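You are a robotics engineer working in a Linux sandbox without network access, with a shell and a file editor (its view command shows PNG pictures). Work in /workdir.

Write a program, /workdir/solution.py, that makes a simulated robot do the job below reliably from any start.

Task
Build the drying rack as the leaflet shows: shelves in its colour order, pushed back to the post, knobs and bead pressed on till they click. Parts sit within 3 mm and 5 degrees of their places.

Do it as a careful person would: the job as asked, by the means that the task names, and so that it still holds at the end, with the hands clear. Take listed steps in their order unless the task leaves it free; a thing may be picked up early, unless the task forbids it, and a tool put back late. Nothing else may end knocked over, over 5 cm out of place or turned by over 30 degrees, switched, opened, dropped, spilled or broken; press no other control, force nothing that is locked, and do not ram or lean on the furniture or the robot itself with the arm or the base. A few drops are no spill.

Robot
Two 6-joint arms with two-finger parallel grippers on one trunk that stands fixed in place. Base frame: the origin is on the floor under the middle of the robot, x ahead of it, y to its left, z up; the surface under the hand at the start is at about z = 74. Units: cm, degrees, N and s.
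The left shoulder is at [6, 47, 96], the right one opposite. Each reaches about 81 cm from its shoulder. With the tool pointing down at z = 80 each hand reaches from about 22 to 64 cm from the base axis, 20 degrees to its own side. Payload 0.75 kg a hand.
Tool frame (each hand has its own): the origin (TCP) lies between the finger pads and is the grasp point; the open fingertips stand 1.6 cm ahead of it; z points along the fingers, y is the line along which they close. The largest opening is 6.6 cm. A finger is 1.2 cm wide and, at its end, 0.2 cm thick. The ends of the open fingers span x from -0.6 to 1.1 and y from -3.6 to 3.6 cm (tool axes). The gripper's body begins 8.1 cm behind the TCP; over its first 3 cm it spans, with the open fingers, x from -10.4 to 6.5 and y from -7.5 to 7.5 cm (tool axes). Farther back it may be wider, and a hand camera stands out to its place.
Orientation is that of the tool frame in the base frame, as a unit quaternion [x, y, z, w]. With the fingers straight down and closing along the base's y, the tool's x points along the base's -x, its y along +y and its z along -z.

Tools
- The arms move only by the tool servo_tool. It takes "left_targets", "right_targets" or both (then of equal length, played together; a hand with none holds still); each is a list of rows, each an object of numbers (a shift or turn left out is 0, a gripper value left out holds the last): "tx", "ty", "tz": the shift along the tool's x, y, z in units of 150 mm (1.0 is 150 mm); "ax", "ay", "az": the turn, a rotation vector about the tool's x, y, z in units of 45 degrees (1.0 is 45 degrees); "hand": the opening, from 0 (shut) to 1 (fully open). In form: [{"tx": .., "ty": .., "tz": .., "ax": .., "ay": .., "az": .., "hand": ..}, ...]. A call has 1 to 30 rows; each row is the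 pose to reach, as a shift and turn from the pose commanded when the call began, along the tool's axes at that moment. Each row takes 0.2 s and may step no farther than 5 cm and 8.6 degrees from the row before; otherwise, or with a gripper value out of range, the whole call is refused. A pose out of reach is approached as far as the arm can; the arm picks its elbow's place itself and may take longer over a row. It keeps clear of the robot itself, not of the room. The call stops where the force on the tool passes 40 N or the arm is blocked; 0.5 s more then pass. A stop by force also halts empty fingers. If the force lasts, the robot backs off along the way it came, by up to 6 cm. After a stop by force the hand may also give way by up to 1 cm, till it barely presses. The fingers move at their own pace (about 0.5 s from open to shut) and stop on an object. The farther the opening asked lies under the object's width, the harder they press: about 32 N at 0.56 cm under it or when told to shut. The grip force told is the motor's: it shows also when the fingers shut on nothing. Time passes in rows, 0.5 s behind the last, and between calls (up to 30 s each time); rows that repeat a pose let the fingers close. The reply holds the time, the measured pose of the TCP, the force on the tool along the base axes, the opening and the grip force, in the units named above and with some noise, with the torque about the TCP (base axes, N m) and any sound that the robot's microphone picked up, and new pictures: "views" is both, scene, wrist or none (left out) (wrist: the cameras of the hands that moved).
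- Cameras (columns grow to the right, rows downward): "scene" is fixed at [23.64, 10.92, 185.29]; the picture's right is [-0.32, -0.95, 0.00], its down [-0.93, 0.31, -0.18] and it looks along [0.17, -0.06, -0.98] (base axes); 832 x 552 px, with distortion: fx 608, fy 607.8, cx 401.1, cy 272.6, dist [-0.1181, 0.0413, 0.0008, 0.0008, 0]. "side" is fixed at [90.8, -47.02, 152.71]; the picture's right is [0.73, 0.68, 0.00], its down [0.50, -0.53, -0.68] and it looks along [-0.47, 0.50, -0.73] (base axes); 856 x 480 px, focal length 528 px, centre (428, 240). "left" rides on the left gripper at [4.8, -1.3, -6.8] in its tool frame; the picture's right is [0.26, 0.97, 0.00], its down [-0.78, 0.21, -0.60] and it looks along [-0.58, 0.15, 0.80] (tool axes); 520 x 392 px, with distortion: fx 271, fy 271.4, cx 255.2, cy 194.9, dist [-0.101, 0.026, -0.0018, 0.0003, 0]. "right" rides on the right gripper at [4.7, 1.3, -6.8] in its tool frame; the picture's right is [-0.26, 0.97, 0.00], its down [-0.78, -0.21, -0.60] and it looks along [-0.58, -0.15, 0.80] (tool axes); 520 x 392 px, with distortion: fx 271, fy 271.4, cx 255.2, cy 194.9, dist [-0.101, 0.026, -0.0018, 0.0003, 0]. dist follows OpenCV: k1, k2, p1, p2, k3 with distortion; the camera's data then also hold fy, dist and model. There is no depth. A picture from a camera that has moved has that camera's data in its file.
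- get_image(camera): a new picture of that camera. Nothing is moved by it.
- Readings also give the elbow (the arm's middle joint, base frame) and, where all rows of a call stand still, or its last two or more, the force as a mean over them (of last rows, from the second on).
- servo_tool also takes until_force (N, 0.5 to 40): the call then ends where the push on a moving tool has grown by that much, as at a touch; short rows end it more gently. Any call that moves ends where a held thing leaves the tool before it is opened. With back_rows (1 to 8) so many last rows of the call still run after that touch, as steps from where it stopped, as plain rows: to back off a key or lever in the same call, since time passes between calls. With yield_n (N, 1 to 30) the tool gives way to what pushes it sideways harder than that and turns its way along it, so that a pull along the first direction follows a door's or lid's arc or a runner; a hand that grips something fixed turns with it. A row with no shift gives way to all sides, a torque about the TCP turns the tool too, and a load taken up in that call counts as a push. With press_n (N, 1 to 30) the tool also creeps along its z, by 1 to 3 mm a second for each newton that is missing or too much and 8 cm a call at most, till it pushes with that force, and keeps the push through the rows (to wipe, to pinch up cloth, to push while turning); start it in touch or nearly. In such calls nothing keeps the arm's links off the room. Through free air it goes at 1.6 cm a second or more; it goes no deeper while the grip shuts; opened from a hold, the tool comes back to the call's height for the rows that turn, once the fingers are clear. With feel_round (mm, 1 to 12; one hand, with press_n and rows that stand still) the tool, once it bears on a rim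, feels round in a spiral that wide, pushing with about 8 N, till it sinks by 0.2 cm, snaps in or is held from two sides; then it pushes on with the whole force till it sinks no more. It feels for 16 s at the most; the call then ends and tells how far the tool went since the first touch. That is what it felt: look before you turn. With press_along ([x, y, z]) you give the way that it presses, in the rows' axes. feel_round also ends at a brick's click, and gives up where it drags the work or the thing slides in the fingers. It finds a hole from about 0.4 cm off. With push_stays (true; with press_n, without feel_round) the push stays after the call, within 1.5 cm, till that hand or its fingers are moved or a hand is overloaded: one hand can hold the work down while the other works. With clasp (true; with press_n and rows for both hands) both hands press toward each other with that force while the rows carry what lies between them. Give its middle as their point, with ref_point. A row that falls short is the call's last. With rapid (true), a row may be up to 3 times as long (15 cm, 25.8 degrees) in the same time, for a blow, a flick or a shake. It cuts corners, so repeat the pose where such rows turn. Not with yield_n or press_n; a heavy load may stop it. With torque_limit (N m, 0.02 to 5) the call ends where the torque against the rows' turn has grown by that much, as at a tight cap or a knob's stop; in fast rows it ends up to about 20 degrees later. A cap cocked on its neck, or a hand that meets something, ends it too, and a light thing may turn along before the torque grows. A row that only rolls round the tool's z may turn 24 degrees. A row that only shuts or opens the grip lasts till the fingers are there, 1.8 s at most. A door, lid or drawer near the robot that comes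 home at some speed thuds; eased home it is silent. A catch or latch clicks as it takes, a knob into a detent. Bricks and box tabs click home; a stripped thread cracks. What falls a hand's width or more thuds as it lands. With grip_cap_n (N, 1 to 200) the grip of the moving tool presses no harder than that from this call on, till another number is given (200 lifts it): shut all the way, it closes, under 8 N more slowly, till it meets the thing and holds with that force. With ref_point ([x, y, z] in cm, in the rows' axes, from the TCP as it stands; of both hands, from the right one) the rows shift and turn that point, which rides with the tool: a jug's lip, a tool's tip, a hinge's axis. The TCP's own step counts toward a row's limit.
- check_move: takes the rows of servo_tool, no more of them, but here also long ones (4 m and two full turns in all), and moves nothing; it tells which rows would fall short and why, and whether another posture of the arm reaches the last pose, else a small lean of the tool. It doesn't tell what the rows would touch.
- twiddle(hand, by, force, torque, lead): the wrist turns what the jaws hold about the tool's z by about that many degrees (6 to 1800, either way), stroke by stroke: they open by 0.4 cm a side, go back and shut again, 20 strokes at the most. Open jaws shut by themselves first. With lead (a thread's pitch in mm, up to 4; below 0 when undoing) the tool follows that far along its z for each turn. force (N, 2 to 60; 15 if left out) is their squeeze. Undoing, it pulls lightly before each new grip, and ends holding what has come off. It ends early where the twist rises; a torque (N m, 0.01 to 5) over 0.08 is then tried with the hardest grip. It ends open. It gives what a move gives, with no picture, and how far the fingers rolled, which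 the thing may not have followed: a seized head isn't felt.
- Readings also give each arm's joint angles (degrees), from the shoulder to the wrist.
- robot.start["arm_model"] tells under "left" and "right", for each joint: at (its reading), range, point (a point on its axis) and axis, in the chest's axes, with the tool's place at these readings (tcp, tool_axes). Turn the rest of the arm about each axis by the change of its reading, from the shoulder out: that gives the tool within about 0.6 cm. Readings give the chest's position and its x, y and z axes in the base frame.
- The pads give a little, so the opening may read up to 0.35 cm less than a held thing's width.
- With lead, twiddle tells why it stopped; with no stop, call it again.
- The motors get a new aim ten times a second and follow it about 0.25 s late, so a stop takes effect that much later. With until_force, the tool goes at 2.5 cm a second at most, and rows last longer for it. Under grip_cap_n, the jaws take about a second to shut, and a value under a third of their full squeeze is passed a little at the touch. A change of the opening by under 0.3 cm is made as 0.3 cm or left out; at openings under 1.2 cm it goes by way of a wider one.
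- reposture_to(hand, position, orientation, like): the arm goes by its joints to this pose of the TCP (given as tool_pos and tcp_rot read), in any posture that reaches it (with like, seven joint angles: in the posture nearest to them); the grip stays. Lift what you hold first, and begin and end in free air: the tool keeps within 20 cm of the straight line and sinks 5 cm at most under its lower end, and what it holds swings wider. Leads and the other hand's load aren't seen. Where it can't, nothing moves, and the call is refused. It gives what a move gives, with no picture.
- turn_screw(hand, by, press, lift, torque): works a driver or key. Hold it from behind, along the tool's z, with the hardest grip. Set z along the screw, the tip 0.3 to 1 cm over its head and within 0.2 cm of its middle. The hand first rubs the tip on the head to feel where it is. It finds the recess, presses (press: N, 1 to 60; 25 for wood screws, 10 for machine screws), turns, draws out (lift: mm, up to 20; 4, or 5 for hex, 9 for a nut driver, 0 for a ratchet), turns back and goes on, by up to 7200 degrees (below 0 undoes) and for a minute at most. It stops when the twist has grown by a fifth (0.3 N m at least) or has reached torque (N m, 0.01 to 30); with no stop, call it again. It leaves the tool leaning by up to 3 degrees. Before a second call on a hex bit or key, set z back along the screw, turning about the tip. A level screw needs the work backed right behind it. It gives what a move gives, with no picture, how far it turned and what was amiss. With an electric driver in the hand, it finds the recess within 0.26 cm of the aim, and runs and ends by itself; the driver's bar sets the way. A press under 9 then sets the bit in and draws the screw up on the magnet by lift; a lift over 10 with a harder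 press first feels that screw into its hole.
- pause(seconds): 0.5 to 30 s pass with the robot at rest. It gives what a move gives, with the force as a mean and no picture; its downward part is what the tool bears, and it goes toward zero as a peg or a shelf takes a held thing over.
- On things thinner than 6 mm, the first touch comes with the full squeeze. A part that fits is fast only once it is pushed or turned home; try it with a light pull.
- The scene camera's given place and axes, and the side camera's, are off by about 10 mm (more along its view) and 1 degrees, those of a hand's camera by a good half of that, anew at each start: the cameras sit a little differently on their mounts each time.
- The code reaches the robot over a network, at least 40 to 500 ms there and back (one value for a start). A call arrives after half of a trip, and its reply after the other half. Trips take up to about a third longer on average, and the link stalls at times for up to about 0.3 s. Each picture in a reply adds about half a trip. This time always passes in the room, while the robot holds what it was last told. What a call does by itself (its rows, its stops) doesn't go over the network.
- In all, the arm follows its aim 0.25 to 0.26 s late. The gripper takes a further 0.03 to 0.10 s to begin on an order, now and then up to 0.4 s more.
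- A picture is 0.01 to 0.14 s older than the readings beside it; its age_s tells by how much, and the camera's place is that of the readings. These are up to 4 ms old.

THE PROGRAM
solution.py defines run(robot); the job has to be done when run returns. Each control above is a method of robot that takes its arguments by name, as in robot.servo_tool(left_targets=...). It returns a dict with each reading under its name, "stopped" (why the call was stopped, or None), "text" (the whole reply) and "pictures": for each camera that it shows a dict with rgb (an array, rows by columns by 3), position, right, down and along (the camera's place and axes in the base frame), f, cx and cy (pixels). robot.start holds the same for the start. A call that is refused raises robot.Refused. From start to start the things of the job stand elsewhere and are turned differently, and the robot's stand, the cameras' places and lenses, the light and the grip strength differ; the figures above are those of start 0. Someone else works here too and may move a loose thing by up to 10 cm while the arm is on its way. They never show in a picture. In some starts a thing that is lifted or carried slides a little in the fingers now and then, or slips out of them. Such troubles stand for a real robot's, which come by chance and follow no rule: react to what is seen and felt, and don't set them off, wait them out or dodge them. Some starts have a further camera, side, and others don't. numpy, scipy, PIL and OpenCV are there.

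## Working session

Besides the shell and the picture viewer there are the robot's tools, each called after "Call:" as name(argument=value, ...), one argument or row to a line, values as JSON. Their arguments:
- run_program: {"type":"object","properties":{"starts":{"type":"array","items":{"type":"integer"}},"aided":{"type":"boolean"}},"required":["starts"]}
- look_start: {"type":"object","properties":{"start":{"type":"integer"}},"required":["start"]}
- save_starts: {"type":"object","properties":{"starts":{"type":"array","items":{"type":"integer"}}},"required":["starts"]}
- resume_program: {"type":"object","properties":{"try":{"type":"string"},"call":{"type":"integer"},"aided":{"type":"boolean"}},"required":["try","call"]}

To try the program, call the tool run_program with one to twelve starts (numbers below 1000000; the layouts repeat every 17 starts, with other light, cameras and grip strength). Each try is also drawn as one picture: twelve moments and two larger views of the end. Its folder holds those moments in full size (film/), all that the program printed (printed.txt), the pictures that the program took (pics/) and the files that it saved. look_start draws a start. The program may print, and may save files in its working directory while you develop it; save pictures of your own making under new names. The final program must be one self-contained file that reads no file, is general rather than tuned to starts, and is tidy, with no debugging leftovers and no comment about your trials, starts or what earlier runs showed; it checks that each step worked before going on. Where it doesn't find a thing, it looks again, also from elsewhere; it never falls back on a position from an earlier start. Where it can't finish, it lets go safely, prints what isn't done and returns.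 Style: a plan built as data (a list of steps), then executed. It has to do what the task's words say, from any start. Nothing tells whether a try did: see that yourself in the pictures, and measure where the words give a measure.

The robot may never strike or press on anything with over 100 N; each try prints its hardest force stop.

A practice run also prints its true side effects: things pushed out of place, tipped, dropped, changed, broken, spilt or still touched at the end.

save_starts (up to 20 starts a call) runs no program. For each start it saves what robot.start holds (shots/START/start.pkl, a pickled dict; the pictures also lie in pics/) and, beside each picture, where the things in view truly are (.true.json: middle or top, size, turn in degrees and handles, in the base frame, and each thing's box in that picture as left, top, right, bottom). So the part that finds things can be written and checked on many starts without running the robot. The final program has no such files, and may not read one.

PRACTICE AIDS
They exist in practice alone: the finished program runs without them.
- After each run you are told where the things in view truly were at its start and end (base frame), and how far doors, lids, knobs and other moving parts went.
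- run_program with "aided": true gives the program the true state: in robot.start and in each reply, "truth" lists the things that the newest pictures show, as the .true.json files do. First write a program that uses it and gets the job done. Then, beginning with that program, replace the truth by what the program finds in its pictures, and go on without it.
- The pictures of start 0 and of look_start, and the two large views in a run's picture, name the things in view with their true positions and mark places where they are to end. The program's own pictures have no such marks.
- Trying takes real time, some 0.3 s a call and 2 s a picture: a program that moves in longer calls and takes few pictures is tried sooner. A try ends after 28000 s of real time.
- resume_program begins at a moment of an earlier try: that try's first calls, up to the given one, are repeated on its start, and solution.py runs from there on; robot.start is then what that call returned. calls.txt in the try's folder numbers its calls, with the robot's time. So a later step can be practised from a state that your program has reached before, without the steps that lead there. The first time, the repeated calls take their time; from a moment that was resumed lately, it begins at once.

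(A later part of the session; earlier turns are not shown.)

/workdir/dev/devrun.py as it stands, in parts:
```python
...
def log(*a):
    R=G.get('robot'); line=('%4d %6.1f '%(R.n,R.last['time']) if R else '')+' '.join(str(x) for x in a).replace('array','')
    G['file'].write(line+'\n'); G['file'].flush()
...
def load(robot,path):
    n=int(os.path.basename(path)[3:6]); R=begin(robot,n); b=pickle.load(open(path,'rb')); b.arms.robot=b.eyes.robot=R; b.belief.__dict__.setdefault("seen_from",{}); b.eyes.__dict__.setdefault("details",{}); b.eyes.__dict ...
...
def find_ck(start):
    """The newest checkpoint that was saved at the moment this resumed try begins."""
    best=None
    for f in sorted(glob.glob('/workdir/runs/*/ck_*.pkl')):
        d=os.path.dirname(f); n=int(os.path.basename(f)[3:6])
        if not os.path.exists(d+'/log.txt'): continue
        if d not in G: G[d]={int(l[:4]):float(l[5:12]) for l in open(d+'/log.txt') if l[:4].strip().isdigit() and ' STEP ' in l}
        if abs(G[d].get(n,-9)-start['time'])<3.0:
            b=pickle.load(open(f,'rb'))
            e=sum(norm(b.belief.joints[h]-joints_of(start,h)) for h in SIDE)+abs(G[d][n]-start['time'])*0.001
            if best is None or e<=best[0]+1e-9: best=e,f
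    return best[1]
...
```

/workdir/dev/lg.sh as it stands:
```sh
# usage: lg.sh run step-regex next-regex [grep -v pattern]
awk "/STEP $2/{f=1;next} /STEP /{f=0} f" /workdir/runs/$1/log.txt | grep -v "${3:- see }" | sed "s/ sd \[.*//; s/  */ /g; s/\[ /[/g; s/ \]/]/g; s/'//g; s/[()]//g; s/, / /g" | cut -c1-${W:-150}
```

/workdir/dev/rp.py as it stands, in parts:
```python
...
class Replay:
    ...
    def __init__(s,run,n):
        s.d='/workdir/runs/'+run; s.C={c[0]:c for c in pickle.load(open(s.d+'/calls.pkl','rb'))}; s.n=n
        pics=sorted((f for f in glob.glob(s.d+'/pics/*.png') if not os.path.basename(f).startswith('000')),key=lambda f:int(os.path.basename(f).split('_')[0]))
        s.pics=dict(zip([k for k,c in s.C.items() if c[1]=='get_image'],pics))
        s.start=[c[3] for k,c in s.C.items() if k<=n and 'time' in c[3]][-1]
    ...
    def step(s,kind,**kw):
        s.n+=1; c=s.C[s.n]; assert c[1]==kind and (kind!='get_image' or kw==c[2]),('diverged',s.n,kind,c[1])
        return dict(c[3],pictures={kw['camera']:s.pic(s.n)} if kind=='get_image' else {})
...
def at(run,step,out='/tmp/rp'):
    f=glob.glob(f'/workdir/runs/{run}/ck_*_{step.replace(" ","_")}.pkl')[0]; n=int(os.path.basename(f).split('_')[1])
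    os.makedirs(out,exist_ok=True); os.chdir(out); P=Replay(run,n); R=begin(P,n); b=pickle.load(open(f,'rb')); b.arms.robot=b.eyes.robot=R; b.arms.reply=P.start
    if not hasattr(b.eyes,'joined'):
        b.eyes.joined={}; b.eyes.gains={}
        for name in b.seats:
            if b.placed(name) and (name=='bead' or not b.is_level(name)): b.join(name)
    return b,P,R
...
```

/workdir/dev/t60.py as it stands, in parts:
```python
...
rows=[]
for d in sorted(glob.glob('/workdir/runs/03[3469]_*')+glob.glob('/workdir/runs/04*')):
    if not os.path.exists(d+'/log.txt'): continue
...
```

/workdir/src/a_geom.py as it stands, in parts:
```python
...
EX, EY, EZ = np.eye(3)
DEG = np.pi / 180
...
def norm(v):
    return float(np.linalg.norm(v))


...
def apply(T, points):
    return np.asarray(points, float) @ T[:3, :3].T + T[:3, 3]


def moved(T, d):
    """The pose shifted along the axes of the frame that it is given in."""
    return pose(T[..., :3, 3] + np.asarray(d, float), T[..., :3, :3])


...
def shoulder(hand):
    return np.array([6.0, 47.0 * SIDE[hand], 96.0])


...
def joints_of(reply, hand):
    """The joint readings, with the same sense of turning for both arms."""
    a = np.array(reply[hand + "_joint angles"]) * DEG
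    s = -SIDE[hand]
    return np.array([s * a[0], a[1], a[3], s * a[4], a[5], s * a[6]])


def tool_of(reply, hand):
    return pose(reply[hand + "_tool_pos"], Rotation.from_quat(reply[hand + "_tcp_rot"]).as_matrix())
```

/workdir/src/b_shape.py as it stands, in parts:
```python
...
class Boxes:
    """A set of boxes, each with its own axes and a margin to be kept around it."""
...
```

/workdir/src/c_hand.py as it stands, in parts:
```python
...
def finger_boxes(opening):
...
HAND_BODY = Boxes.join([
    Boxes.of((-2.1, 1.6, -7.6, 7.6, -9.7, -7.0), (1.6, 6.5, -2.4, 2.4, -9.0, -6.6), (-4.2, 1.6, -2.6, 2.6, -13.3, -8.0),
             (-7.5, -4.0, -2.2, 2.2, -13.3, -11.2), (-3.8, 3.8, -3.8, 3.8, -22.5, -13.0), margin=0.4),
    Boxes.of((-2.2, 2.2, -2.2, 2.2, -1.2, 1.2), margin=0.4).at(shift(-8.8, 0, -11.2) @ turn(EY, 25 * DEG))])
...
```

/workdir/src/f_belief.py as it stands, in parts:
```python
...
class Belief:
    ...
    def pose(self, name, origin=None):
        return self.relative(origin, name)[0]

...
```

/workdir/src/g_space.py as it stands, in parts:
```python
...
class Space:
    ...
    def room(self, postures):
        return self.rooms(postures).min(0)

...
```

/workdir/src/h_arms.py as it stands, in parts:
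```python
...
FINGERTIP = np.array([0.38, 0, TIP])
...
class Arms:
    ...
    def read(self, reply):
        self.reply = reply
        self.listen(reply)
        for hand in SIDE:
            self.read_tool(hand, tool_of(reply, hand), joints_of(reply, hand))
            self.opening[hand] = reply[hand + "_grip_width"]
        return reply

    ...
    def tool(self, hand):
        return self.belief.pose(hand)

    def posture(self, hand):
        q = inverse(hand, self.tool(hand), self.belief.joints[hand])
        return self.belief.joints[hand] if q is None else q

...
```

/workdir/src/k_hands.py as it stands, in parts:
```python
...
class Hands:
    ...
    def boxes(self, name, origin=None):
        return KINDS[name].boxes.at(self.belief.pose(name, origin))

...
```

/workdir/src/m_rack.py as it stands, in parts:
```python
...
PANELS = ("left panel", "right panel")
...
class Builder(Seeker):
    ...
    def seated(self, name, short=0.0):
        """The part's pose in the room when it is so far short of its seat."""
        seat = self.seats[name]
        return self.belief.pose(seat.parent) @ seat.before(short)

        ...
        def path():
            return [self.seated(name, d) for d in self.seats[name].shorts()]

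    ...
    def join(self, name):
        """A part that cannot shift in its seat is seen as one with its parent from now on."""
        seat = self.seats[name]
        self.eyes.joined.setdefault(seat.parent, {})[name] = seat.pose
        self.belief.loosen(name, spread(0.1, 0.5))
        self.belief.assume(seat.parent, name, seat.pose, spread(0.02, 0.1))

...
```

```bash
cd /workdir; for s in 125 129 119; do echo == $s; W=110 bash dev/lg.sh 048_start$s "post" | sed 's/ lean.*//' | head -70; done
```

```text
== 125
 175 313.6 note choice post left cost 4.5 grip 7 stops 2
 180 324.3 miss take [0.03 0.1 0.09]
 181 325.5 note grip post 1.05 for 1.19 force 33.0
 189 336.1 nose 4.24 [0.07 0.13 -0.] [0.86 -0.19 -0.32] [-12.1 13.2 -3.7]
 189 336.1 note peck post 1.8 [0. 0.] mouth [0.05 0.04 0.01]
 192 339.9 nose 3.74 [0.13 -0.1 0.] [-1.12 -0.25 0.16] [5.9 -6.3 2.4]
 193 343.9 nose 1.82 [0.64 0.33 -0.] [0.17 -1.03 0.34] [8.2 -9.0 12.2]
 195 343.9 nose 1.65 [-0.18 0.03 -0.] [-0.83 2.3 -1.05] [8.2 -9.0 12.2]
 196 351.3 note wiggled
 198 351.3 nose 1.84 [-0.19 -0.23 0.] [-1.77 1.52 0.6] [8.8 -10.3 8.5]
 198 351.3 note peck post 1.8 [0. 0.] mouth [0.09 0.07 0.02]
 201 355.5 nose 1.80 [-0.26 -0.27 0.] [-0.92 2.12 1.57] [8.7 -8.9 8.2]
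 204 359.8 nose 1.98 [-0.44 -0.63 0.] [-2.16 1.91 -0.02] [4.0 -4.1 1.5]
 207 364.1 nose 1.84 [-0.61 -0.57 0.] [-1.12 3.02 -0.03] [5.5 -8.8 7.0]
 208 367.5 nose 1.84 [0.5 -0.2 0.] [0.05 -0.83 -0.07] [5.0 -5.9 8.4]
 210 367.5 nose 1.95 [-0.59 -0.77 0.] [-2.11 4. -0.12] [5.0 -5.9 8.4]
 211 374.8 note wiggled
 213 374.8 nose 2.40 [-0.01 -0.28 0.] [-0.72 0.49 0.08] [6.3 -6.3 11.5]
 213 374.8 TROUBLE the post has turned in the fingers
 228 396.7 note choice post left cost 4.7 grip 7 stops 2
 236 409.9 miss take [0.05 -0.06 -0.15]
 237 411.2 note grip post 1.05 for 1.19 force 33.0
 247 423.2 nose 4.66 [0.26 0.03 -0.] [-0. -0.9 -0.06] [-11.2 12.5 -3.3]
 247 423.2 note peck post 1.8 [0. 0.] mouth [0.07 0.04 0.01]
 250 427.2 nose 2.46 [-0.05 -0.09 0.] [-0.34 0.13 0.23] [7.5 -8.3 0.8]
 251 430.5 nose 1.36 [-0.05 -0.09 0.] [-0.12 0.44 -0.37] [-2.9 2.5 1.9]
 253 430.5 nose 1.50 [0.01 -0.02 0.] [0.13 0.27 0.09] [-2.9 2.5 1.9]
 254 433.8 nose 0.34 [-0.02 0.09 -0.] [0.03 -0.03 -0.01] [1.0 -3.0 3.5]
 256 433.8 nose 0.36 [0.01 0.01 -0.] [-0.09 -0.18 0.26] [1.0 -3.0 3.5]
 257 437.0 nose 0.25 [-0.05 0.08 -0.] [0.28 0.04 -0.03] [-3.3 3.9 3.1]
 259 437.0 nose 0.29 [0.01 0.01 -0.] [0.14 -0.29 0.33] [-3.3 3.9 3.1]
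 263 442.0 seat post [0.04 0.02 0.19 -0.01 0.34 0.18]
== 129
 129 246.3 note choice post left cost 1.2 grip 5 stops 2
 137 261.4 miss take [-0.03 -0.02 0.15]
 138 262.6 note grip post 1.08 for 1.19 force 26.8
 148 277.2 nose 3.02 [-0.41 -0.1 0.] [-0.47 1.04 -0.54] [13.7 -12.8 0.6]
 148 277.2 note peck post 1.8 [0. 0.] mouth [0.02 0. 0.]
 151 281.4 nose 3.02 [0.16 0.04 -0.] [0.22 -0.51 -0.8] [2.3 -1.9 2.0]
 152 285.3 nose 1.78 [0.14 0.14 0.] [0.29 -0.22 -0.22] [3.0 -1.9 4.1]
 154 285.3 nose 1.79 [0.11 0.15 0.] [0.29 -0.22 -0.31] [3.0 -1.9 4.1]
 155 292.9 note wiggled
 157 292.9 nose 1.64 [0.11 0.1 0.] [0.57 -0.68 0.12] [9.5 -9.0 14.4]
 158 296.2 nose 1.67 [0.11 0.13 0.] [0.36 -0.32 -0.] [-0.3 1.2 2.4]
 160 296.2 nose 1.73 [0.21 0.17 0.] [0.48 -0.92 -0.32] [-0.3 1.2 2.4]
 161 303.7 note wiggled
 163 303.7 nose 1.72 [0.12 0.19 0.] [0.57 -1.13 1.16] [6.0 -4.1 11.3]
 163 303.7 note peck post 1.8 [0. 0.] mouth [0.01 -0.01 -0.]
 166 308.2 nose 3.40 [0.08 0.24 0.] [0.71 -0.45 -0.13] [10.1 -9.3 1.5]
 169 312.2 nose 3.36 [0.17 0.2 0.] [0.55 -0.57 0.03] [9.6 -8.9 2.4]
 172 316.4 nose 2.79 [-0.26 -0.07 0.] [0.2 0.76 -0.22] [8.9 -9.6 0.8]
 173 319.9 nose 1.75 [0.24 0.15 0.] [0.17 -0.71 0.07] [8.5 -9.0 11.3]
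 175 319.9 nose 1.81 [-0.13 0.08 0.] [-0.16 1.04 -0.22] [8.5 -9.0 11.3]
 176 327.4 note wiggled
 178 327.4 nose 1.73 [-0.34 -0.09 0.] [-0.26 1.12 -2.6] [-5.7 4.0 6.0]
 178 327.4 note peck post 1.8 [0.06 0.08] mouth [0.01 -0.01 -0.]
 181 332.1 nose 1.65 [-0.48 -0.17 0.] [-0.56 0.56 -0.25] [10.4 -9.8 6.1]
 184 336.9 nose 2.67 [-0.24 -0.19 -0.] [-0.43 -0.1 0.22] [5.8 -5.6 2.7]
 185 340.2 nose 1.82 [0.06 0.05 0.] [0.24 -0.48 -0.02] [2.7 -2.2 2.9]
 187 340.2 nose 1.76 [0.03 -0.02 -0.] [-0.04 -0.2 -0.35] [2.7 -2.2 2.9]
 188 347.8 note wiggled
 190 347.8 nose 1.65 [-0.06 0.15 0.] [0.59 -0.87 -0.2] [0.0 0.3 8.3]
 191 351.2 nose 1.74 [-0.05 -0.08 -0.] [0.19 -0.32 -0.17] [-6.3 6.8 0.3]
 193 351.2 nose 1.46 [0.03 0.62 0.] [3.26 -0.96 0.06] [-6.3 6.8 0.3]
 194 354.5 nose 1.29 [0.48 0.44 0.] [0.9 -1.28 0.04] [1.2 -1.0 9.8]
 196 354.5 nose 1.62 [-0.06 -0.37 -0.] [-2.63 0.91 -0.43] [1.2 -1.0 9.8]
 197 362.1 note wiggled
 199 362.1 nose 1.80 [-0.51 -0.07 0.] [-0.63 1.2 -2.83] [10.4 -10.6 6.5]
 199 362.1 note peck post 1.8 [-0.1 -0.03] mouth [0. -0. -0.]
 202 366.6 nose 2.64 [0.06 0.02 -0.] [0.13 -0.33 0.42] [4.9 -3.4 2.0]
 203 369.9 nose 2.19 [0.3 0.13 0.] [0.41 -0.64 -0.] [2.4 -1.6 3.3]
 205 369.9 nose 2.22 [0.26 0.11 0.] [0.42 -0.58 -0.63] [2.4 -1.6 3.3]
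 206 373.3 nose 1.84 [0.22 -0. -0.] [0.22 -0.43 -0.22] [3.0 -1.5 3.1]
 208 373.3 nose 1.88 [0.2 -0.02 -0.] [0.21 -0.69 -0.67] [3.0 -1.5 3.1]
 209 380.8 note wiggled
 211 380.8 nose 1.43 [-0.43 -0.13 0.] [0.09 0.31 1.87] [-0.6 1.7 1.6]
 212 384.1 nose 0.76 [0.09 0.15 0.] [0.26 -0.35 0.13] [-1.9 2.0 2.7]
 214 384.1 nose 0.82 [0.07 0.08 0.] [-0.04 -0.42 -0.12] [-1.9 2.0 2.7]
 215 387.4 nose 0.66 [0.25 0.15 0.] [0.18 -0.58 0.2] [3.1 -2.3 2.4]
 217 387.4 nose 0.70 [0.06 0.08 0.] [-0.03 0.15 -0.53] [3.1 -2.3 2.4]
 218 394.9 note wiggled
 220 394.9 nose 0.17 [-0.01 -0.12 -0.] [-0.12 -1.31 -0.81] [-2.4 2.6 2.4]
 224 399.7 seat post [0.01 -0. 0.43 -0.29 -0.32 -0.39]
 230 410.3 miss poke [0.03 0.09 -0.12]
 233 414.2 seat post [0.02 -0.01 0.34 0.45 -0.07 -0.39]
 239 424.9 miss poke [0.11 0.11 -0.28]
 242 428.7 seat post [0.02 -0.01 0.16 0.35 -0.15 -0.33]
== 119
 107 216.0 note choice post left cost 0.4 grip 5 stops 2
 115 231.9 miss take [0.02 -0.23 0.11]
 117 234.5 note grip post 1.07 for 1.19 force 22.3
 123 245.8 nose 4.71 [-0.26 0.17 0.] [0.12 0.25 -0.07] [-0.3 0.2 -1.6]
 123 245.8 note peck post 1.8 [0. 0.] mouth [-0.03 -0.01 -0.]
 126 250.0 nose 2.35 [-0.22 -0.07 -0.] [-0.13 0.66 -0.07] [-0.2 -0.5 2.1]
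 127 254.0 nose 1.82 [0.38 0.15 0.] [0.2 -0.89 0.28] [4.7 -6.1 8.6]
 129 254.0 nose 1.80 [-0.16 -0.08 -0.] [-0.77 1.52 0.15] [4.7 -6.1 8.6]
 130 261.8 note wiggled
 132 261.8 nose 1.84 [-0.31 0.12 -0.] [0.53 1.4 0.45] [9.2 -11.4 8.0]
 132 261.8 note peck post 1.8 [0. 0.] mouth [-0.01 0.01 0.]
 135 266.5 nose 2.30 [-0.22 0.13 -0.] [-0.07 0.49 0.22] [4.5 -4.4 3.1]
 138 271.2 nose 2.56 [0.04 0.01 0.] [-0.19 0.22 0.13] [5.2 -4.9 2.9]
 139 275.0 nose 1.83 [0.24 0.16 0.] [0.09 -0.61 -0.04] [7.2 -5.8 9.0]
 141 275.0 nose 1.75 [0.01 0.02 -0.] [-0.45 0.57 0.19] [7.2 -5.8 9.0]
 142 282.8 note wiggled
 144 282.8 nose 1.86 [-0.38 0.14 -0.] [0.54 2.63 -2.43] [7.9 -7.6 10.6]
 144 282.8 note peck post 1.8 [0.06 0.08] mouth [-0. 0.02 0.]
 147 287.5 nose 2.50 [-0.27 -0.05 -0.] [-0.27 0.22 -0.14] [6.1 -5.1 1.8]
 148 291.1 nose 1.97 [0.04 0.14 -0.] [0.29 -0.46 0.11] [2.7 -1.4 4.2]
 150 291.1 nose 1.99 [-0.01 0.12 -0.] [0.25 -0.23 0.22] [2.7 -1.4 4.2]
 151 299.0 note wiggled
 153 299.0 nose 1.86 [-0.33 -0.13 0.] [-0.37 0.99 0.66] [0.1 -1.2 8.4]
 153 299.0 note peck post 1.8 [-0.1 -0.03] mouth [0. 0.03 0.01]
 156 303.8 nose 2.89 [0.08 0.08 -0.] [-0. -0.07 -0.22] [4.3 -4.6 2.9]
 157 307.9 nose 1.96 [0.25 0.1 -0.] [0.29 -0.4 0.06] [2.9 -1.7 4.1]
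 159 307.9 nose 1.97 [0.27 0.06 0.] [0.19 -0.39 0.08] [2.9 -1.7 4.1]
 160 315.7 note wiggled
 162 315.7 nose 1.88 [-0.46 -0.12 0.] [-0.16 2.69 0.69] [4.5 -3.9 6.6]
 162 315.7 note peck post 1.8 [0.09 -0.03] mouth [0.01 0.03 0.01]
 165 320.5 nose 2.42 [-0.25 -0.21 0.] [0.06 0.49 -0.26] [5.2 -5.3 2.1]
 166 324.1 nose 1.94 [0.12 0.05 -0.] [0.38 -0.39 -0.16] [1.9 -1.9 3.1]
 168 324.1 nose 1.84 [0.06 -0.07 0.] [-0.08 -0.1 0.04] [1.9 -1.9 3.1]
 169 331.9 note wiggled
 171 331.9 nose 1.18 [-0.01 -0.31 0.] [-0.42 -1.39 -0.69] [-5.6 4.4 0.3]
 172 335.5 nose 0.61 [-0.13 -0.17 0.] [-0.09 0.03 0.06] [-3.5 4.5 5.3]
 174 335.5 nose 0.60 [0.02 -0.24 0.] [-0.01 -0.69 0.03] [-3.5 4.5 5.3]
 175 339.1 nose 0.60 [0.16 -0.14 0.] [0.12 -0.45 0.11] [0.6 0.0 3.9]
 177 339.1 nose 0.52 [0.09 -0.14 0.] [-0.13 0.26 0.31] [0.6 0.0 3.9]
 178 346.9 note wiggled
 180 346.9 nose 0.70 [0. -0.26 0.] [-0.47 -0.58 -1.08] [3.2 -1.6 8.9]
 181 350.6 nose 0.74 [0.23 -0.03 0.] [-0.29 -0.79 0.51] [-2.1 2.7 7.9]
 183 350.6 nose 0.73 [0.04 -0.13 0.] [-0.58 0.05 -0.16] [-2.1 2.7 7.9]
 184 358.4 note wiggled
 186 358.4 nose 0.68 [0. -0.31 0.] [-0.89 -0.28 -1.14] [1.5 -1.3 8.8]
 187 362.5 nose 0.84 [0.5 0.13 -0.] [-0.34 -1.25 1.15] [6.7 -3.8 12.9]
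 189 362.5 nose 0.88 [0.08 -0.05 0.] [-1.07 1. 1.48] [6.7 -3.8 12.9]
 190 370.3 note wiggled
 192 370.3 nose 0.98 [0.05 -0.12 0.] [-0.66 -0.5 0.8] [-3.1 3.5 6.0]
 196 375.4 seat post [0.03 -0.02 0.14 -0.61 -0.46 0.48]
```

```bash
cd /workdir/dev; cat > t95.py <<'E'
"""Post insertions: geometry against difficulty."""
from rp import *
import re
for d in sorted(glob.glob('/workdir/runs/04*')):
    f=glob.glob(d+'/ck_*_post.pkl')
    if not f or not os.path.exists(d+'/calls.pkl'): continue
    L=open(d+'/log.txt').read().split('STEP post')[1].split('STEP')[0]
    b=pickle.load(open(f[0],'rb')); C={c[0]:c for c in pickle.load(open(d+'/calls.pkl','rb'))}
    for part in L.split('note choice post')[1:]:
        hand,cost,grip=re.match(r' (\w+) cost (\S+) grip (\d+)',part).groups()
        m=re.search(r'\n *(\d+) +\S+ +note peck',part)
        if not m: continue
        noses=[(int(a),float(s)) for a,s in re.findall(r'\n *(\d+) +\S+ +nose +(\S+)',part)]
        n,sh=[x for x in noses if x[1]<3.9][0]
        while 'time' not in C[n][3]: n-=1
        b.arms.read(C[n][3]); T=b.arms.tool(hand); B=b.belief.pose('base'); q=b.arms.posture(hand)
        rooms=[HAND_BODY.at(moved(T,EZ*(s-sh))).room(Boxes.join([b.boxes(p) for p in PANELS])).min() for s in(1.8,0)]
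        k=HAND_BODY.at(moved(T,EZ*(0-sh))).room(Boxes.join([b.boxes(p) for p in PANELS])).argmin()
        fr=finger_boxes(1.1).at(moved(T,EZ*(0-sh))).room(Boxes.join([b.boxes(p) for p in PANELS])).min()
        lf=HAND_BODY.at(moved(T,EZ*(0-sh))).room(b.boxes('leaflet')).min()
        P=b.seated('post')[:3,3]
        print(os.path.basename(d)[1:].replace('_start',' '),hand[0],'c',cost,'g',grip,'reach %.0f'%norm((P-shoulder(hand))[:2]),'q',np.round(q/DEG).astype(int),'room %.1f %.1f k%d f%.1f lf%.1f'%(*rooms,k,fr,lf),'pe',part.count('note peck'),'w',part.count('wiggled'),'TURNED'*('turned' in part))
E
python t95.py
```

```text
40 67 l c 3.6 g 7 reach 64 q [-46  49  42 -12  69  31] room 0.3 0.3 k1 f1.4 lf3.0 pe 3 w 3 
40 74 l c 4.3 g 7 reach 65 q [-50  52  38 -10  69  28] room -0.0 -0.0 k1 f1.6 lf3.0 pe 3 w 3 TURNED
40 74 l c 4.5 g 7 reach 65 q [-49  51  40 -11  68  29] room 0.3 0.3 k1 f1.1 lf3.0 pe 4 w 4 
40 75 l c 1.8 g 5 reach 61 q [-45  50  40 -12  78  47] room 1.9 1.4 k0 f1.6 lf3.0 pe 2 w 2 
40 80 l c 2.9 g 7 reach 62 q [-46  44  52 -13  64  35] room 0.1 0.1 k1 f1.3 lf3.0 pe 2 w 2 
41 76 l c 0.3 g 5 reach 59 q [-42  42  56 -13  70  48] room 1.6 1.0 k0 f1.6 lf3.0 pe 1 w 2 
41 77 l c 1.6 g 5 reach 61 q [-47  49  42  -9  75  34] room 1.9 1.4 k0 f1.5 lf3.0 pe 3 w 4 
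41 79 l c 0.6 g 5 reach 59 q [-42  47  46 -12  78  54] room 2.1 1.7 k0 f1.7 lf3.0 pe 1 w 1 
41 81 l c 2.6 g 23 reach 62 q [-45  44  51 -15  66  41] room 1.0 0.3 k0 f1.4 lf3.0 pe 2 w 2 
41 82 r c 2.1 g 12 reach 59 q [26 49 54 49 79 81] room 3.0 2.7 k0 f1.2 lf3.0 pe 3 w 3 
41 83 l c 3.2 g 7 reach 63 q [-47  48  47 -12  65  32] room 0.2 0.2 k1 f1.3 lf3.0 pe 7 w 10 
41 85 l c 0.4 g 5 reach 60 q [-44  45  49  -9  74  38] room 2.0 1.5 k0 f1.5 lf3.0 pe 3 w 5 
41 86 l c 0.4 g 5 reach 59 q [-42  44  52 -13  73  51] room 1.7 1.2 k0 f1.4 lf3.0 pe 1 w 1 
44 100 l c 3.0 g 7 reach 63 q [-47  48  46 -12  66  31] room 0.2 0.1 k1 f1.7 lf3.0 pe 1 w 0 
44 102 l c 0.4 g 5 reach 60 q [-44  44  50 -10  72  39] room 1.8 1.3 k0 f1.4 lf3.0 pe 2 w 2 
44 87 l c 0.3 g 5 reach 59 q [-41  44  53 -13  73  50] room 1.8 1.2 k0 f1.5 lf3.0 pe 1 w 1 
44 88 l c 0.2 g 5 reach 58 q [-36  42  53 -11  75  50] room 2.0 1.5 k0 f1.5 lf3.0 pe 2 w 3 
44 90 r c 2.7 g 29 reach 55 q [  25   47   54   47   90 -106] room 3.0 3.0 k0 f1.6 lf3.0 pe 1 w 0 
44 94 l c 3.2 g 7 reach 63 q [-45  48  46 -13  67  36] room 0.4 0.4 k1 f1.1 lf3.0 pe 1 w 0 
44 96 l c 0.5 g 5 reach 59 q [-42  45  51 -13  74  51] room 1.9 1.5 k0 f1.7 lf3.0 pe 1 w 1 
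44 98 l c 2.9 g 7 reach 62 q [-46  45  52 -13  63  35] room 0.3 0.3 k1 f1.1 lf3.0 pe 2 w 1 
45 103 l c 0.3 g 5 reach 59 q [-42  43  53 -12  72  47] room 2.0 1.5 k0 f1.6 lf3.0 pe 1 w 1 
45 106 l c 0.3 g 5 reach 59 q [-41  43  53 -12  73  48] room 2.0 1.6 k0 f1.7 lf3.0 pe 1 w 0 
45 107 r c 3.1 g 13 reach 55 q [  25   47   55   46   89 -106] room 2.8 2.7 k0 f1.1 lf3.0 pe 4 w 5 
45 108 l c 4.9 g 7 reach 65 q [-49  53  37 -11  69  29] room 0.4 0.4 k1 f1.3 lf3.0 pe 1 w 0 
45 109 l c 1.3 g 5 reach 60 q [-46  48  42 -11  78  46] room 1.8 1.3 k0 f1.4 lf3.0 pe 8 w 12 TURNED
45 109 l c 3.2 g 21 reach 60 q [-46  49  40 -11  79  45] room 2.0 1.9 k1 f1.9 lf3.0 pe 1 w 0 
45 110 l c 0.3 g 5 reach 59 q [-42  44  52 -11  73  48] room 2.1 1.7 k0 f1.7 lf3.0 pe 1 w 1 
45 112 l c 1.5 g 5 reach 61 q [-46  50  40 -10  80  45] room 1.9 1.6 k0 f1.5 lf3.0 pe 1 w 0 
45 114 l c 2.9 g 7 reach 63 q [-45  45  52 -14  63  35] room 0.1 0.1 k1 f1.1 lf3.0 pe 1 w 1 
45 116 r c 3.0 g 14 reach 60 q [24 55 47 56 84 78] room 3.0 2.7 k0 f1.1 lf3.0 pe 1 w 1 
45 117 l c 3.5 g 7 reach 64 q [-46  49  45 -12  66  32] room 0.2 0.2 k1 f1.3 lf3.0 pe 1 w 2 
48 119 l c 0.4 g 5 reach 60 q [-44  44  53 -10  70  39] room 1.7 1.2 k0 f1.4 lf3.0 pe 5 w 8 
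48 120 l c 0.3 g 5 reach 59 q [-42  44  52 -12  74  49] room 2.0 1.5 k0 f1.6 lf3.0 pe 1 w 0 
48 121 l c 0.2 g 5 reach 59 q [-42  42  56 -10  70  41] room 1.8 1.3 k0 f1.5 lf3.0 pe 1 w 1 
48 122 l c 0.2 g 5 reach 58 q [-36  41  58 -13  71  51] room 1.6 1.1 k0 f1.5 lf3.0 pe 1 w 0 
48 125 l c 4.5 g 7 reach 65 q [-49  53  34 -12  72  28] room 0.4 0.4 k1 f1.3 lf3.0 pe 2 w 2 TURNED
48 125 l c 4.7 g 7 reach 65 q [-50  53  36 -10  71  28] room 0.2 0.2 k1 f1.4 lf3.0 pe 1 w 0 
48 128 l c 2.8 g 7 reach 62 q [-45  43  56 -12  60  31] room 0.2 0.2 k1 f1.0 lf3.0 pe 5 w 7 TURNED
48 128 l c 4.0 g 23 reach 62 q [-44  48  44 -17  72  46] room 1.2 0.5 k0 f1.5 lf3.0 pe 1 w 1 
48 129 l c 1.2 g 5 reach 60 q [-46  50  40 -11  80  46] room 1.9 1.4 k0 f1.5 lf3.0 pe 4 w 7 
48 130 l c 0.7 g 5 reach 59 q [-41  46  48 -13  77  55] room 1.8 1.3 k0 f1.5 lf3.0 pe 1 w 1 
48 131 l c 2.8 g 7 reach 61 q [-46  42  58 -14  60  34] room 0.3 0.3 k1 f1.3 lf3.0 pe 1 w 0 
48 132 l c 2.8 g 7 reach 62 q [-46  44  54 -14  62  35] room 0.3 0.3 k1 f1.1 lf3.0 pe 2 w 2 
48 135 l c 3.3 g 7 reach 64 q [-46  48  47 -14  65  34] room 0.2 0.2 k1 f1.2 lf3.0 pe 1 w 1 
```

```bash
cd /workdir/dev; cat > t96.py <<'E'
"""Wiggles: depth before and after; landings against the final lateral position."""
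import re,glob,os,sys,numpy as np
np.set_printoptions(precision=2,suppress=True,linewidth=200)
for step,G in(('post',1.8),('left panel',1.6),('right panel',1.6)):
    inner=[];ends=[];land=[]
    for d in sorted(glob.glob('/workdir/runs/04[1-9]*')):
        if not os.path.exists(d+'/log.txt'): continue
        t=open(d+'/log.txt').read()
        if 'STEP '+step not in t: continue
        L=t.split('STEP '+step)[1].split('STEP')[0].split('\n'); ev=[]
        for l in L:
            m=re.search(r'nose +(\S+) \[([^\]]*)\] \[([^\]]*)\] \[([^\]]*)\]',l)
            if m and ' see ' not in l: ev.append(('n',float(m[1]),np.array(m[2].split(),float)[:2],float(m[4].split(',')[2])))
            elif 'wiggled' in l: ev.append(('w',))
            elif 'note peck' in l: ev.append(('p',np.array(re.search(r'\[([^\]]*)\]',l)[1].split(),float)))
            elif ' seat '+step in l: ev.append(('s',float(re.search(r'\[([^\]]*)\]',l)[1].split()[2])))
        for i,e in enumerate(ev):
            if e[0]=='w' and ev[i-1][0]=='n' and i+1<len(ev) and ev[i+1][0]=='n':
                if ev[i-1][1]<G-0.45: inner.append((ev[i-1][1],ev[i+1][1]))
                else: land.append((ev[i-1][1],*ev[i-1][2],ev[i-1][3],ev[i+1][1]))
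            if e[0]=='s' and ev[i-1][0]=='n': ends.append((ev[i-1][1],e[1],*ev[i-1][2]))
    print(step,'inner wiggles',' '.join('%.2f>%.2f'%x for x in inner))
    print('  let go at > seat',' '.join('%.2f>%.2f'%x[:2] for x in ends if x[0]>0.3 or x[1]>0.25))
    E=np.array(ends); print('  final lateral mean',E[:,2:].mean(0),'sd',E[:,2:].std(0))
    A=np.array(land); ok=A[:,4]<G-0.3; print('  rim wiggles',len(A),'ok %.2f'%ok.mean(),'landing mean',A[:,1:3].mean(0),'sd',A[:,1:3].std(0))
    for lo,hi in((-9,3),(3,5),(5,7),(7,30)):
        k=(A[:,3]>=lo)&(A[:,3]<hi); print('    Fz',lo,hi,k.sum(),'ok %.2f'%ok[k].mean())
E
python t96.py; cat ../src/h_arms.py
```

```text
post inner wiggles 0.35>-0.02 1.24>0.92 1.05>0.86 1.01>0.81 0.58>0.24 1.17>1.38 0.44>0.03 0.52>0.70 0.73>0.68 0.88>0.98 1.16>1.62 0.36>0.11 0.70>0.17
  let go at > seat 0.05>0.32 0.98>0.14 0.17>0.43 0.28>0.29 0.01>0.31
  final lateral mean [ 0.   -0.04] sd [0.04 0.1 ]
  rim wiggles 76 ok 0.30 landing mean [0.06 0.04] sd [0.19 0.16]
    Fz -9 3 11 ok 0.09
    Fz 3 5 27 ok 0.44
    Fz 5 7 10 ok 0.40
    Fz 7 30 28 ok 0.21
left panel inner wiggles 0.23>0.06 0.19>-0.11 0.29>0.03
  let go at > seat 
  final lateral mean [ 0.03 -0.  ] sd [0.08 0.03]
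  rim wiggles 38 ok 0.58 landing mean [0.   0.08] sd [0.12 0.15]
    Fz -9 3 2 ok 1.00
    Fz 3 5 2 ok 1.00
    Fz 5 7 4 ok 0.50
    Fz 7 30 30 ok 0.53
right panel inner wiggles 
  let go at > seat 
  final lateral mean [-0.04  0.  ] sd [0.05 0.05]
  rim wiggles 46 ok 0.48 landing mean [-0.03  0.07] sd [0.12 0.15]
    Fz -9 3 6 ok 0.67
    Fz 3 5 3 ok 0.67
    Fz 5 7 8 ok 0.75
    Fz 7 30 29 ok 0.34
# ------------------------------------------------------------ moving the arms

STIFFNESS = np.array([130.0, 210.0, 220.0, 80.0, 120.0, 20.0]) * 100
PLAY = np.array([0.11, 1.05, 0.33, 0.12, 0.14, 0.14]) * DEG
JITTER = np.array([0.06, 0.08, 0.12, 0.11, 0.14, 0.14]) * DEG
LOCK, STRETCHED = 1.4 * DEG, 11.3 * DEG
FINGERTIP = np.array([0.38, 0, TIP])


class Trouble(Exception):
    """A step did not go as it should; it may be tried again."""


class Lead:
    """How far one arm's command is ahead of its joints.

    Friction holds a joint until the command leads it by its play. Lead and play are learnt from each free move.
    """

    def __init__(self):
        self.now, self.play = np.zeros(6), PLAY.copy()
        self.cov = np.zeros((6, 2, 2))
        self.cov[:, 1, 1] = (0.2 * PLAY) ** 2
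        self.forget()

    def forget(self):
        self.now = np.zeros(6)
        self.cov[:, 0, 0], self.cov[:, 0, 1], self.cov[:, 1, 0] = (0.7 * DEG) ** 2, 0, 0

    def commands(self, q, targets, take_up):
        """The commands that take the joints through the targets, and the way each joint goes last."""
        lead, way, commands = np.clip(self.now, -1.4 * self.play, 1.4 * self.play), np.zeros(6), []
        if all(abs(target[1] - q[1]) < 0.012 * DEG for target in targets):
            lead[1] = np.clip(lead[1], -0.3 * DEG, 0.3 * DEG)
        for target in targets:
            moves = np.abs(target - q) > 0.012 * DEG
            way = np.where(moves, np.sign(target - q), way)
            before, lead = lead, np.where(moves, way * self.play, lead)
            if take_up and abs(lead[1] - before[1]) > 0.8 * DEG:
                commands.append(q + before + 0.85 * (lead - before))
            q = np.where(moves, target, q)
            commands.append(q + lead)
        return commands, way

    def learn(self, way, travel):
        self.cov[:, 0, 0] += (0.02 * DEG) ** 2 + (0.008 * norm(travel)) ** 2
        self.cov[:, 1, 1] += (min(0.1 * norm(travel), 0.12) * PLAY) ** 2
        for j in np.flatnonzero(way):
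            row = np.array([1.0, -way[j]])
            error = way[j] * self.play[j] - self.now[j]
            variance = row @ self.cov[j] @ row + JITTER[j] ** 2 * (1 + 20 * norm(travel))
            gain = self.cov[j] @ row / max(variance, error ** 2 / 6)
            change = gain * error
            self.cov[j] -= np.outer(gain, row @ self.cov[j])
            self.now[j] += change[0]
            self.play[j] = np.clip(self.play[j] + change[1], 0.5 * PLAY[j], 1.6 * PLAY[j])


class Arms:
    """Both arms, told where the tool is truly to be."""

    def __init__(self, robot, belief):
        self.robot, self.belief = robot, belief
        self.lead = {hand: Lead() for hand in SIDE}
        self.opening, self.clicks = {}, 0
        self.read(robot.start)

    def listen(self, reply):
        self.clicks += any(sound in str(reply.get("heard", "")) for sound in ("snap", "click"))

    def read(self, reply):
        self.reply = reply
        self.listen(reply)
        for hand in SIDE:
            self.read_tool(hand, tool_of(reply, hand), joints_of(reply, hand))
            self.opening[hand] = reply[hand + "_grip_width"]
        return reply

    def read_tool(self, hand, T, rough):
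        q = inverse(hand, T, rough)
        q = rough if q is None or np.abs(q - rough).max() > 1.5 * DEG else q
        if hand in self.belief.joints:
            self.lead[hand].now -= q - self.belief.joints[hand]
        self.belief.arm_moved(hand, q)

    def tool(self, hand):
        return self.belief.pose(hand)

    def posture(self, hand):
        q = inverse(hand, self.tool(hand), self.belief.joints[hand])
        return self.belief.joints[hand] if q is None else q

    def play(self, targets, openings=None, free=True, hold=1):
        """Take the joints of one or both arms through target readings in one call, then hold for some rows."""
        arguments, rapid, ways = {}, False, {}
        before = dict(self.belief.joints)
        for hand, path in targets.items():
            lead = self.lead[hand]
            commands, ways[hand] = lead.commands(before[hand], path, len(targets) == 1 and len(path) < 14)
            commands += commands[-1:] * hold
            poses = [forward(hand, q) for q in [before[hand] + lead.now] + commands]
            rapid |= any(cm > 4.9 or angle > 8.4 * DEG for cm, angle in map(gap, poses, poses[1:]))
            steps = [inv(poses[0]) @ T for T in poses[1:]]
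            rows = [dict(zip(("tx", "ty", "tz", "ax", "ay", "az"), map(float, np.r_[D[:3, 3] / 15, w / (45 * DEG)])))
                    for D, w in zip(steps, unwrapped_turns(steps))]
            if openings and openings.get(hand) is not None:
                rows[0]["hand"] = float(np.clip(openings[hand] / OPEN, 0, 1))
            arguments[hand + "_targets"] = rows
            lead.now = commands[-1] - before[hand]
        if rapid:
            arguments["rapid"] = True
        try:
            reply = self.read(self.robot.servo_tool(**arguments))
        except self.robot.Refused as refusal:
            for hand in targets:
                self.lead[hand].forget()
            raise Trouble("the move was refused: %s" % refusal) from refusal
        hindered = reply["stopped"] or next((reply[key] for key in reply if "out of reach" in key), None)
        for hand in targets:
            if hindered:
                self.lead[hand].forget()
            elif free:
                self.lead[hand].learn(ways[hand], np.abs(self.belief.joints[hand] - before[hand]))
        if hindered:
            raise Trouble("the move was hindered: %s" % hindered)
        return reply

    def reading(self, hand, T, near):
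        q = self.belief.reading_for(hand, T, near)
        if q is None or (q < JOINT_LOW).any() or (q > JOINT_HIGH).any():
            raise Trouble("out of the %s arm's reach" % hand)
        return q

    def readings(self, hand, poses, point=None, axis=None):
        """The joint readings for tool poses.

        If only a point of the tool has to be exact, or an axis through it, the tool rather leans
        a little than stir the stiff shoulder.
        """
        found = [self.belief.joints[hand]]
        for T in poses:
            found.append(self.reading(hand, T, found[-1]))
        turns = [found[0][1] - q[1] for q in found[1:]]
        if point is not None and np.abs(turns).max() * max(math.sin(found[0][2] - STRETCHED), 0.3) < LOCK:
            weights = np.eye(6)
            weights[3:, 3:] = 4 * np.eye(3) if axis is None else 8 * np.eye(3) - 7 * np.outer(axis, axis)
            for q, back in zip(found[1:], turns):
                wanted = forward(hand, q)
                rows = weights @ lever(wanted[:3, :3] @ point)
                q[1] += back
                for _ in range(3):
                    J = np.delete(rows @ jacobian(hand, q), 1, 1)
                    q += np.insert(np.linalg.lstsq(J, rows @ offset(forward(hand, q), wanted), rcond=None)[0], 1, 0)
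        return found[1:]

    def follow(self, hand, postures, opening=None, pace=1.0):
        """Go through postures by straight joint moves, easing into and out of each."""
        path = []
        for a, b in zip(postures, postures[1:]):
            poses = forward(hand, np.linspace(a, b, 7))
            cm, angle = 6 * np.max(list(map(gap, poses, poses[1:])), axis=0)
            count = int(max(cm / 5.0, angle / (11 * DEG), np.abs(b - a).max() / (12 * DEG)) / pace) + 2
            t = np.arange(1, count + 1) / count
            path += [a + (b - a) * k for k in t - 0.08 * np.sin(2 * np.pi * t)]
        path = [self.reading(hand, forward(hand, q), q) for q in path]
        self.run(hand, path, opening, hold=2)

    def run(self, hand, path, opening=None, free=True, hold=1):
        """Play target readings, in as many calls as they need."""
        parts = np.array_split(np.array(path), (len(path) - 1) // 27 + 1)
        for k, part in enumerate(parts):
            last = k == len(parts) - 1
            self.play({hand: list(part)}, {hand: opening}, free and last, hold * last)

    def line(self, hand, goal, step=2.0, opening=None, free=True, point=None):
        """Take the tool straight to a pose, so many cm a row."""
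        start = self.tool(hand)
        cm, angle = gap(start, goal)
        count = int(max(cm / step, angle / (6 * DEG))) + 1
        poses = [blend(start, goal, (k + 1) / count) for k in range(count)]
        self.run(hand, self.readings(hand, poses, point), opening, free)

    def miss(self, hand, goal, point):
        """How far a point that rides with the tool is from where it would be at the goal."""
        return apply(goal, point) - apply(self.tool(hand), point)

    def settle(self, hand, goal, point, way, within, tries=3):
        """Correct the tool in free air until a point that rides with it lies on a line along a way."""
        for _ in range(tries):
            miss = self.miss(hand, goal, point)
            if norm(miss - 0.75 * way * (way @ miss)) < within:
                break
            self.line(hand, moved(goal, way * min(0.1, max(0.0, -way @ miss))), point=point)

    def creep(self, hand, goal, point, step, within):
        """Take a point of the tool to its goal against friction, aiming farther each time that it falls short."""
        aim, way = goal, unit(self.miss(hand, goal, point))
        for _ in range(4):
            self.line(hand, aim, step, free=False, point=point)
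            miss = self.miss(hand, goal, point)
            if way @ miss < within:
                break
            aim = moved(aim, miss * min(0.8, 1 / norm(miss)))

    @staticmethod
    def strained(hand, q, point, force):
        """How far the joints' aims have to lead for a point of the tool to press with a force."""
        arm = forward(hand, q)[:3, :3] @ np.asarray(point, float)
        return jacobian(hand, q).T @ np.r_[force, np.cross(arm, force)] / STIFFNESS

    def grip(self, hand, opening):
        """Open or shut the fingers, and tell where they have stopped."""
        row = {"hand": float(np.clip(opening / OPEN, 0, 1))}
        self.read(self.robot.servo_tool(**{hand + "_targets": [row]}))
        return self.opening[hand]


def unwrapped_turns(steps):
    """Rotation vectors of the steps, each as near as may be to the one before."""
    last = np.zeros(3)
    for D in steps:
        w = rotvec(D[:3, :3])
        other = w * (1 - 2 * np.pi / max(norm(w), 1e-9))
        last = w if norm(w - last) <= norm(other - last) else other
        yield last
```

```bash
cd /workdir/dev; cat > t97.py <<'E'
from rp import *
b,P,R=at('048_start128','post')
for n in [115,116,117]+list(range(183,200))+list(range(250,262))+list(range(318,332)):
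    c=P.C[n]
    if c[1]=='servo_tool': r=c[3]; print(n,r['left_tool_pos'],np.round(joints_of(r,'left')/DEG),r['left_contact_force'],r['left_grip_width'])
E
python t97.py; cd ..; R=runs/048_start128/ov; ls $R | sed -n '/^18[3-9]/p;/^19/p;/^32/p' | tr '\n' ' '
```

```text
115 [45.51, 15.65, 89.01] [-39.  21.  98.   3.  39. -15.] [-6.0, 5.0, 1.2] 2.51
116 [45.55, 15.58, 89.06] [-39.  21.  98.   3.  38. -15.] [-3.9, 2.2, 1.0] 1.06
117 [45.58, 15.53, 92.23] [-39.  18.  95.   2.  43. -14.] [1.1, -1.3, -5.2] 1.06
183 [46.85, 0.69, 90.54] [-42.  37.  72. -31.  42.  46.] [-6.9, 5.4, 7.5] 1.06
184 [46.85, 0.69, 90.54] [-42.  37.  72. -31.  42.  46.] [-6.6, 5.1, 7.5] 1.06
185 [46.87, 0.77, 93.71] [-42.  35.  70. -29.  46.  43.] [0.2, -0.4, -4.4] 1.06
187 [46.47, 15.2, 93.07] [-24.  42.  60. -39.  92. 115.] [-8.0, 4.3, -0.1] 1.06
189 [46.29, 15.29, 92.1] [-24.  41.  63. -38.  90. 114.] [13.6, -5.3, -1.3] 1.06
190 [46.25, 14.99, 91.34] [-25.  42.  63. -38.  88. 114.] [2.8, 0.9, 12.1] 1.06
192 [46.27, 15.07, 93.0] [-24.  40.  63. -38.  90. 113.] [0.6, -0.8, -4.7] 1.06
194 [46.21, 15.17, 92.18] [-24.  41.  63. -38.  89. 114.] [-2.3, 1.0, 1.3] 1.06
195 [46.39, 15.0, 91.33] [-24.  42.  64. -39.  88. 114.] [6.8, -2.0, 15.3] 1.06
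197 [46.34, 15.11, 93.03] [-24.  40.  64. -39.  88. 112.] [0.0, -0.7, -4.3] 1.06
199 [46.52, 15.14, 92.6] [-24.  40.  63. -39.  88. 113.] [-4.7, 1.8, 2.1] 1.06
250 [46.23, 14.92, 91.35] [-23.  43.  63. -43.  90. 116.] [-5.3, 2.1, 6.1] 1.06
252 [46.44, 15.35, 93.05] [-23.  42.  61. -42.  92. 115.] [0.2, -1.6, -4.5] 1.06
254 [46.72, 15.33, 92.34] [-23.  44.  60. -42.  92. 115.] [-10.6, 4.2, 1.2] 1.06
255 [46.76, 15.22, 91.35] [-23.  44.  61. -43.  91. 116.] [4.5, -0.2, 9.6] 1.06
257 [46.47, 15.35, 93.06] [-23.  43.  61. -43.  93. 115.] [2.1, -0.8, -4.6] 1.06
258 [46.46, 15.35, 93.06] [-23.  43.  61. -43.  93. 115.] [2.5, -1.3, -4.1] 1.06
259 [46.47, 15.35, 93.06] [-23.  43.  61. -43.  93. 115.] [1.8, -1.1, -4.3] 1.06
261 [46.51, 15.33, 93.18] [-22.  43.  60. -44.  93. 115.] [-10.1, 4.3, -0.2] 1.06
318 [46.69, 15.75, 92.42] [-21.  48.  57. -49.  99. 119.] [2.0, -1.1, 2.7] 1.06
319 [46.73, 15.63, 91.53] [-20.  48.  58. -50.  97. 120.] [2.6, 0.9, 10.7] 1.06
321 [46.75, 15.46, 93.17] [-21.  48.  56. -50.  99. 118.] [2.6, -0.8, -3.6] 1.06
323 [46.49, 15.27, 92.38] [-21.  48.  58. -50.  98. 119.] [1.7, -0.5, 2.9] 1.06
324 [46.5, 15.21, 90.86] [-21.  49.  58. -50.  97. 121.] [-1.0, 0.9, 1.5] 1.06
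326 [46.47, 15.2, 90.17] [-21.  50.  59. -50.  96. 121.] [-3.6, 1.3, 2.3] 1.06
328 [46.56, 15.2, 90.06] [-21.  50.  59. -50.  96. 121.] [2.7, 0.0, 2.1] 2.45
329 [48.72, 17.44, 92.74] [-18.  52.  50. -49. 103. 118.] [-13.9, 4.4, 0.9] 2.45
330 [48.78, 17.56, 92.7] [-18.  52.  49. -49. 103. 118.] [-8.2, 2.8, 0.6] 6.57
186_left.jpg 188_left.jpg 191_left.jpg 193_left.jpg 196_left.jpg 198_left.jpg 320_left.jpg 322_left.jpg 325_left.jpg 327_left.jpg 
```

```bash
cd /workdir/dev; cat > t98.py <<'E'
"""The tool's tilt and height at each landing."""
from rp import *
import re
for step in('post','left panel','right panel'):
  for d in sorted(glob.glob('/workdir/runs/04*')+glob.glob('/workdir/runs/0[5-9]*')):
    if len(sys.argv)>1 and sys.argv[1] not in d: continue
    if not os.path.exists(d+'/calls.pkl') or 'STEP '+step not in open(d+'/log.txt').read(): continue
    L=open(d+'/log.txt').read().split('STEP '+step)[1].split('STEP')[0]
    if L.count('wiggled')<4: continue
    C={c[0]:c for c in pickle.load(open(d+'/calls.pkl','rb'))}
    for part in L.split('note choice '+step)[1:]:
        hand,cost,grip=re.match(r' (\w+) cost (\S+) grip (\d+)',part).groups(); out=[]
        for n in re.findall(r'\n *(\d+) +\S+ +note wiggled',part):
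            n=int(n)-1
            while C[n][1]!='servo_tool': n-=1
            T=tool_of(C[n][3],hand); out.append('%.0f/%.1f'%(math.asin(T[2,0])/DEG,apply(T,FINGERTIP)[2]%10))
        print(step[:5],os.path.basename(d)[1:].replace('_start',' '),hand[0],grip,' '.join(out),'TURNED'*('turned' in part))
E
python t98.py
```

```text
post 40 74 l 7 -23/9.0 -33/8.8 -37/8.8 TURNED
post 40 74 l 7 -23/8.7 -22/8.7 -23/8.6 -23/7.1 
post 41 77 l 5 -19/9.5 -19/9.3 -17/9.3 -18/9.0 
post 41 83 l 7 -25/8.9 -29/8.9 -33/8.9 -34/9.0 -34/8.9 -35/8.9 -35/8.4 -34/8.2 -34/8.2 -32/8.9 
post 41 85 l 5 -12/8.4 -13/8.3 -14/8.2 -17/8.2 -15/7.0 
post 45 107 r 13 -46/8.8 -47/8.7 -47/8.7 -48/8.7 -48/8.7 
post 45 109 l 5 -17/8.7 -18/8.5 -23/8.5 -24/8.4 -26/8.4 -26/8.5 -26/8.2 -28/8.4 -30/8.5 -32/8.3 -32/7.8 -36/8.3 TURNED
post 45 109 l 21  
post 48 119 l 5 -14/8.3 -18/8.1 -22/8.1 -24/8.0 -27/7.9 -24/6.7 -25/6.7 -26/6.8 
post 48 128 l 7 -28/9.4 -29/9.4 -31/9.3 -31/9.3 -32/9.2 -33/9.0 -35/8.6 TURNED
post 48 128 l 23 -26/9.1 
post 48 129 l 5 -17/9.1 -17/9.0 -16/8.9 -17/9.0 -17/8.8 -18/8.7 -18/7.4 
left  48 125 l 14 20/4.0 20/4.0 21/4.0 22/3.9 20/2.7 
right 41 81 r 11 1/4.3 1/4.3 0/4.3 1/4.3 
right 45 103 r 14 21/4.0 21/4.2 21/4.0 21/4.1 20/4.0 18/3.9 
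```

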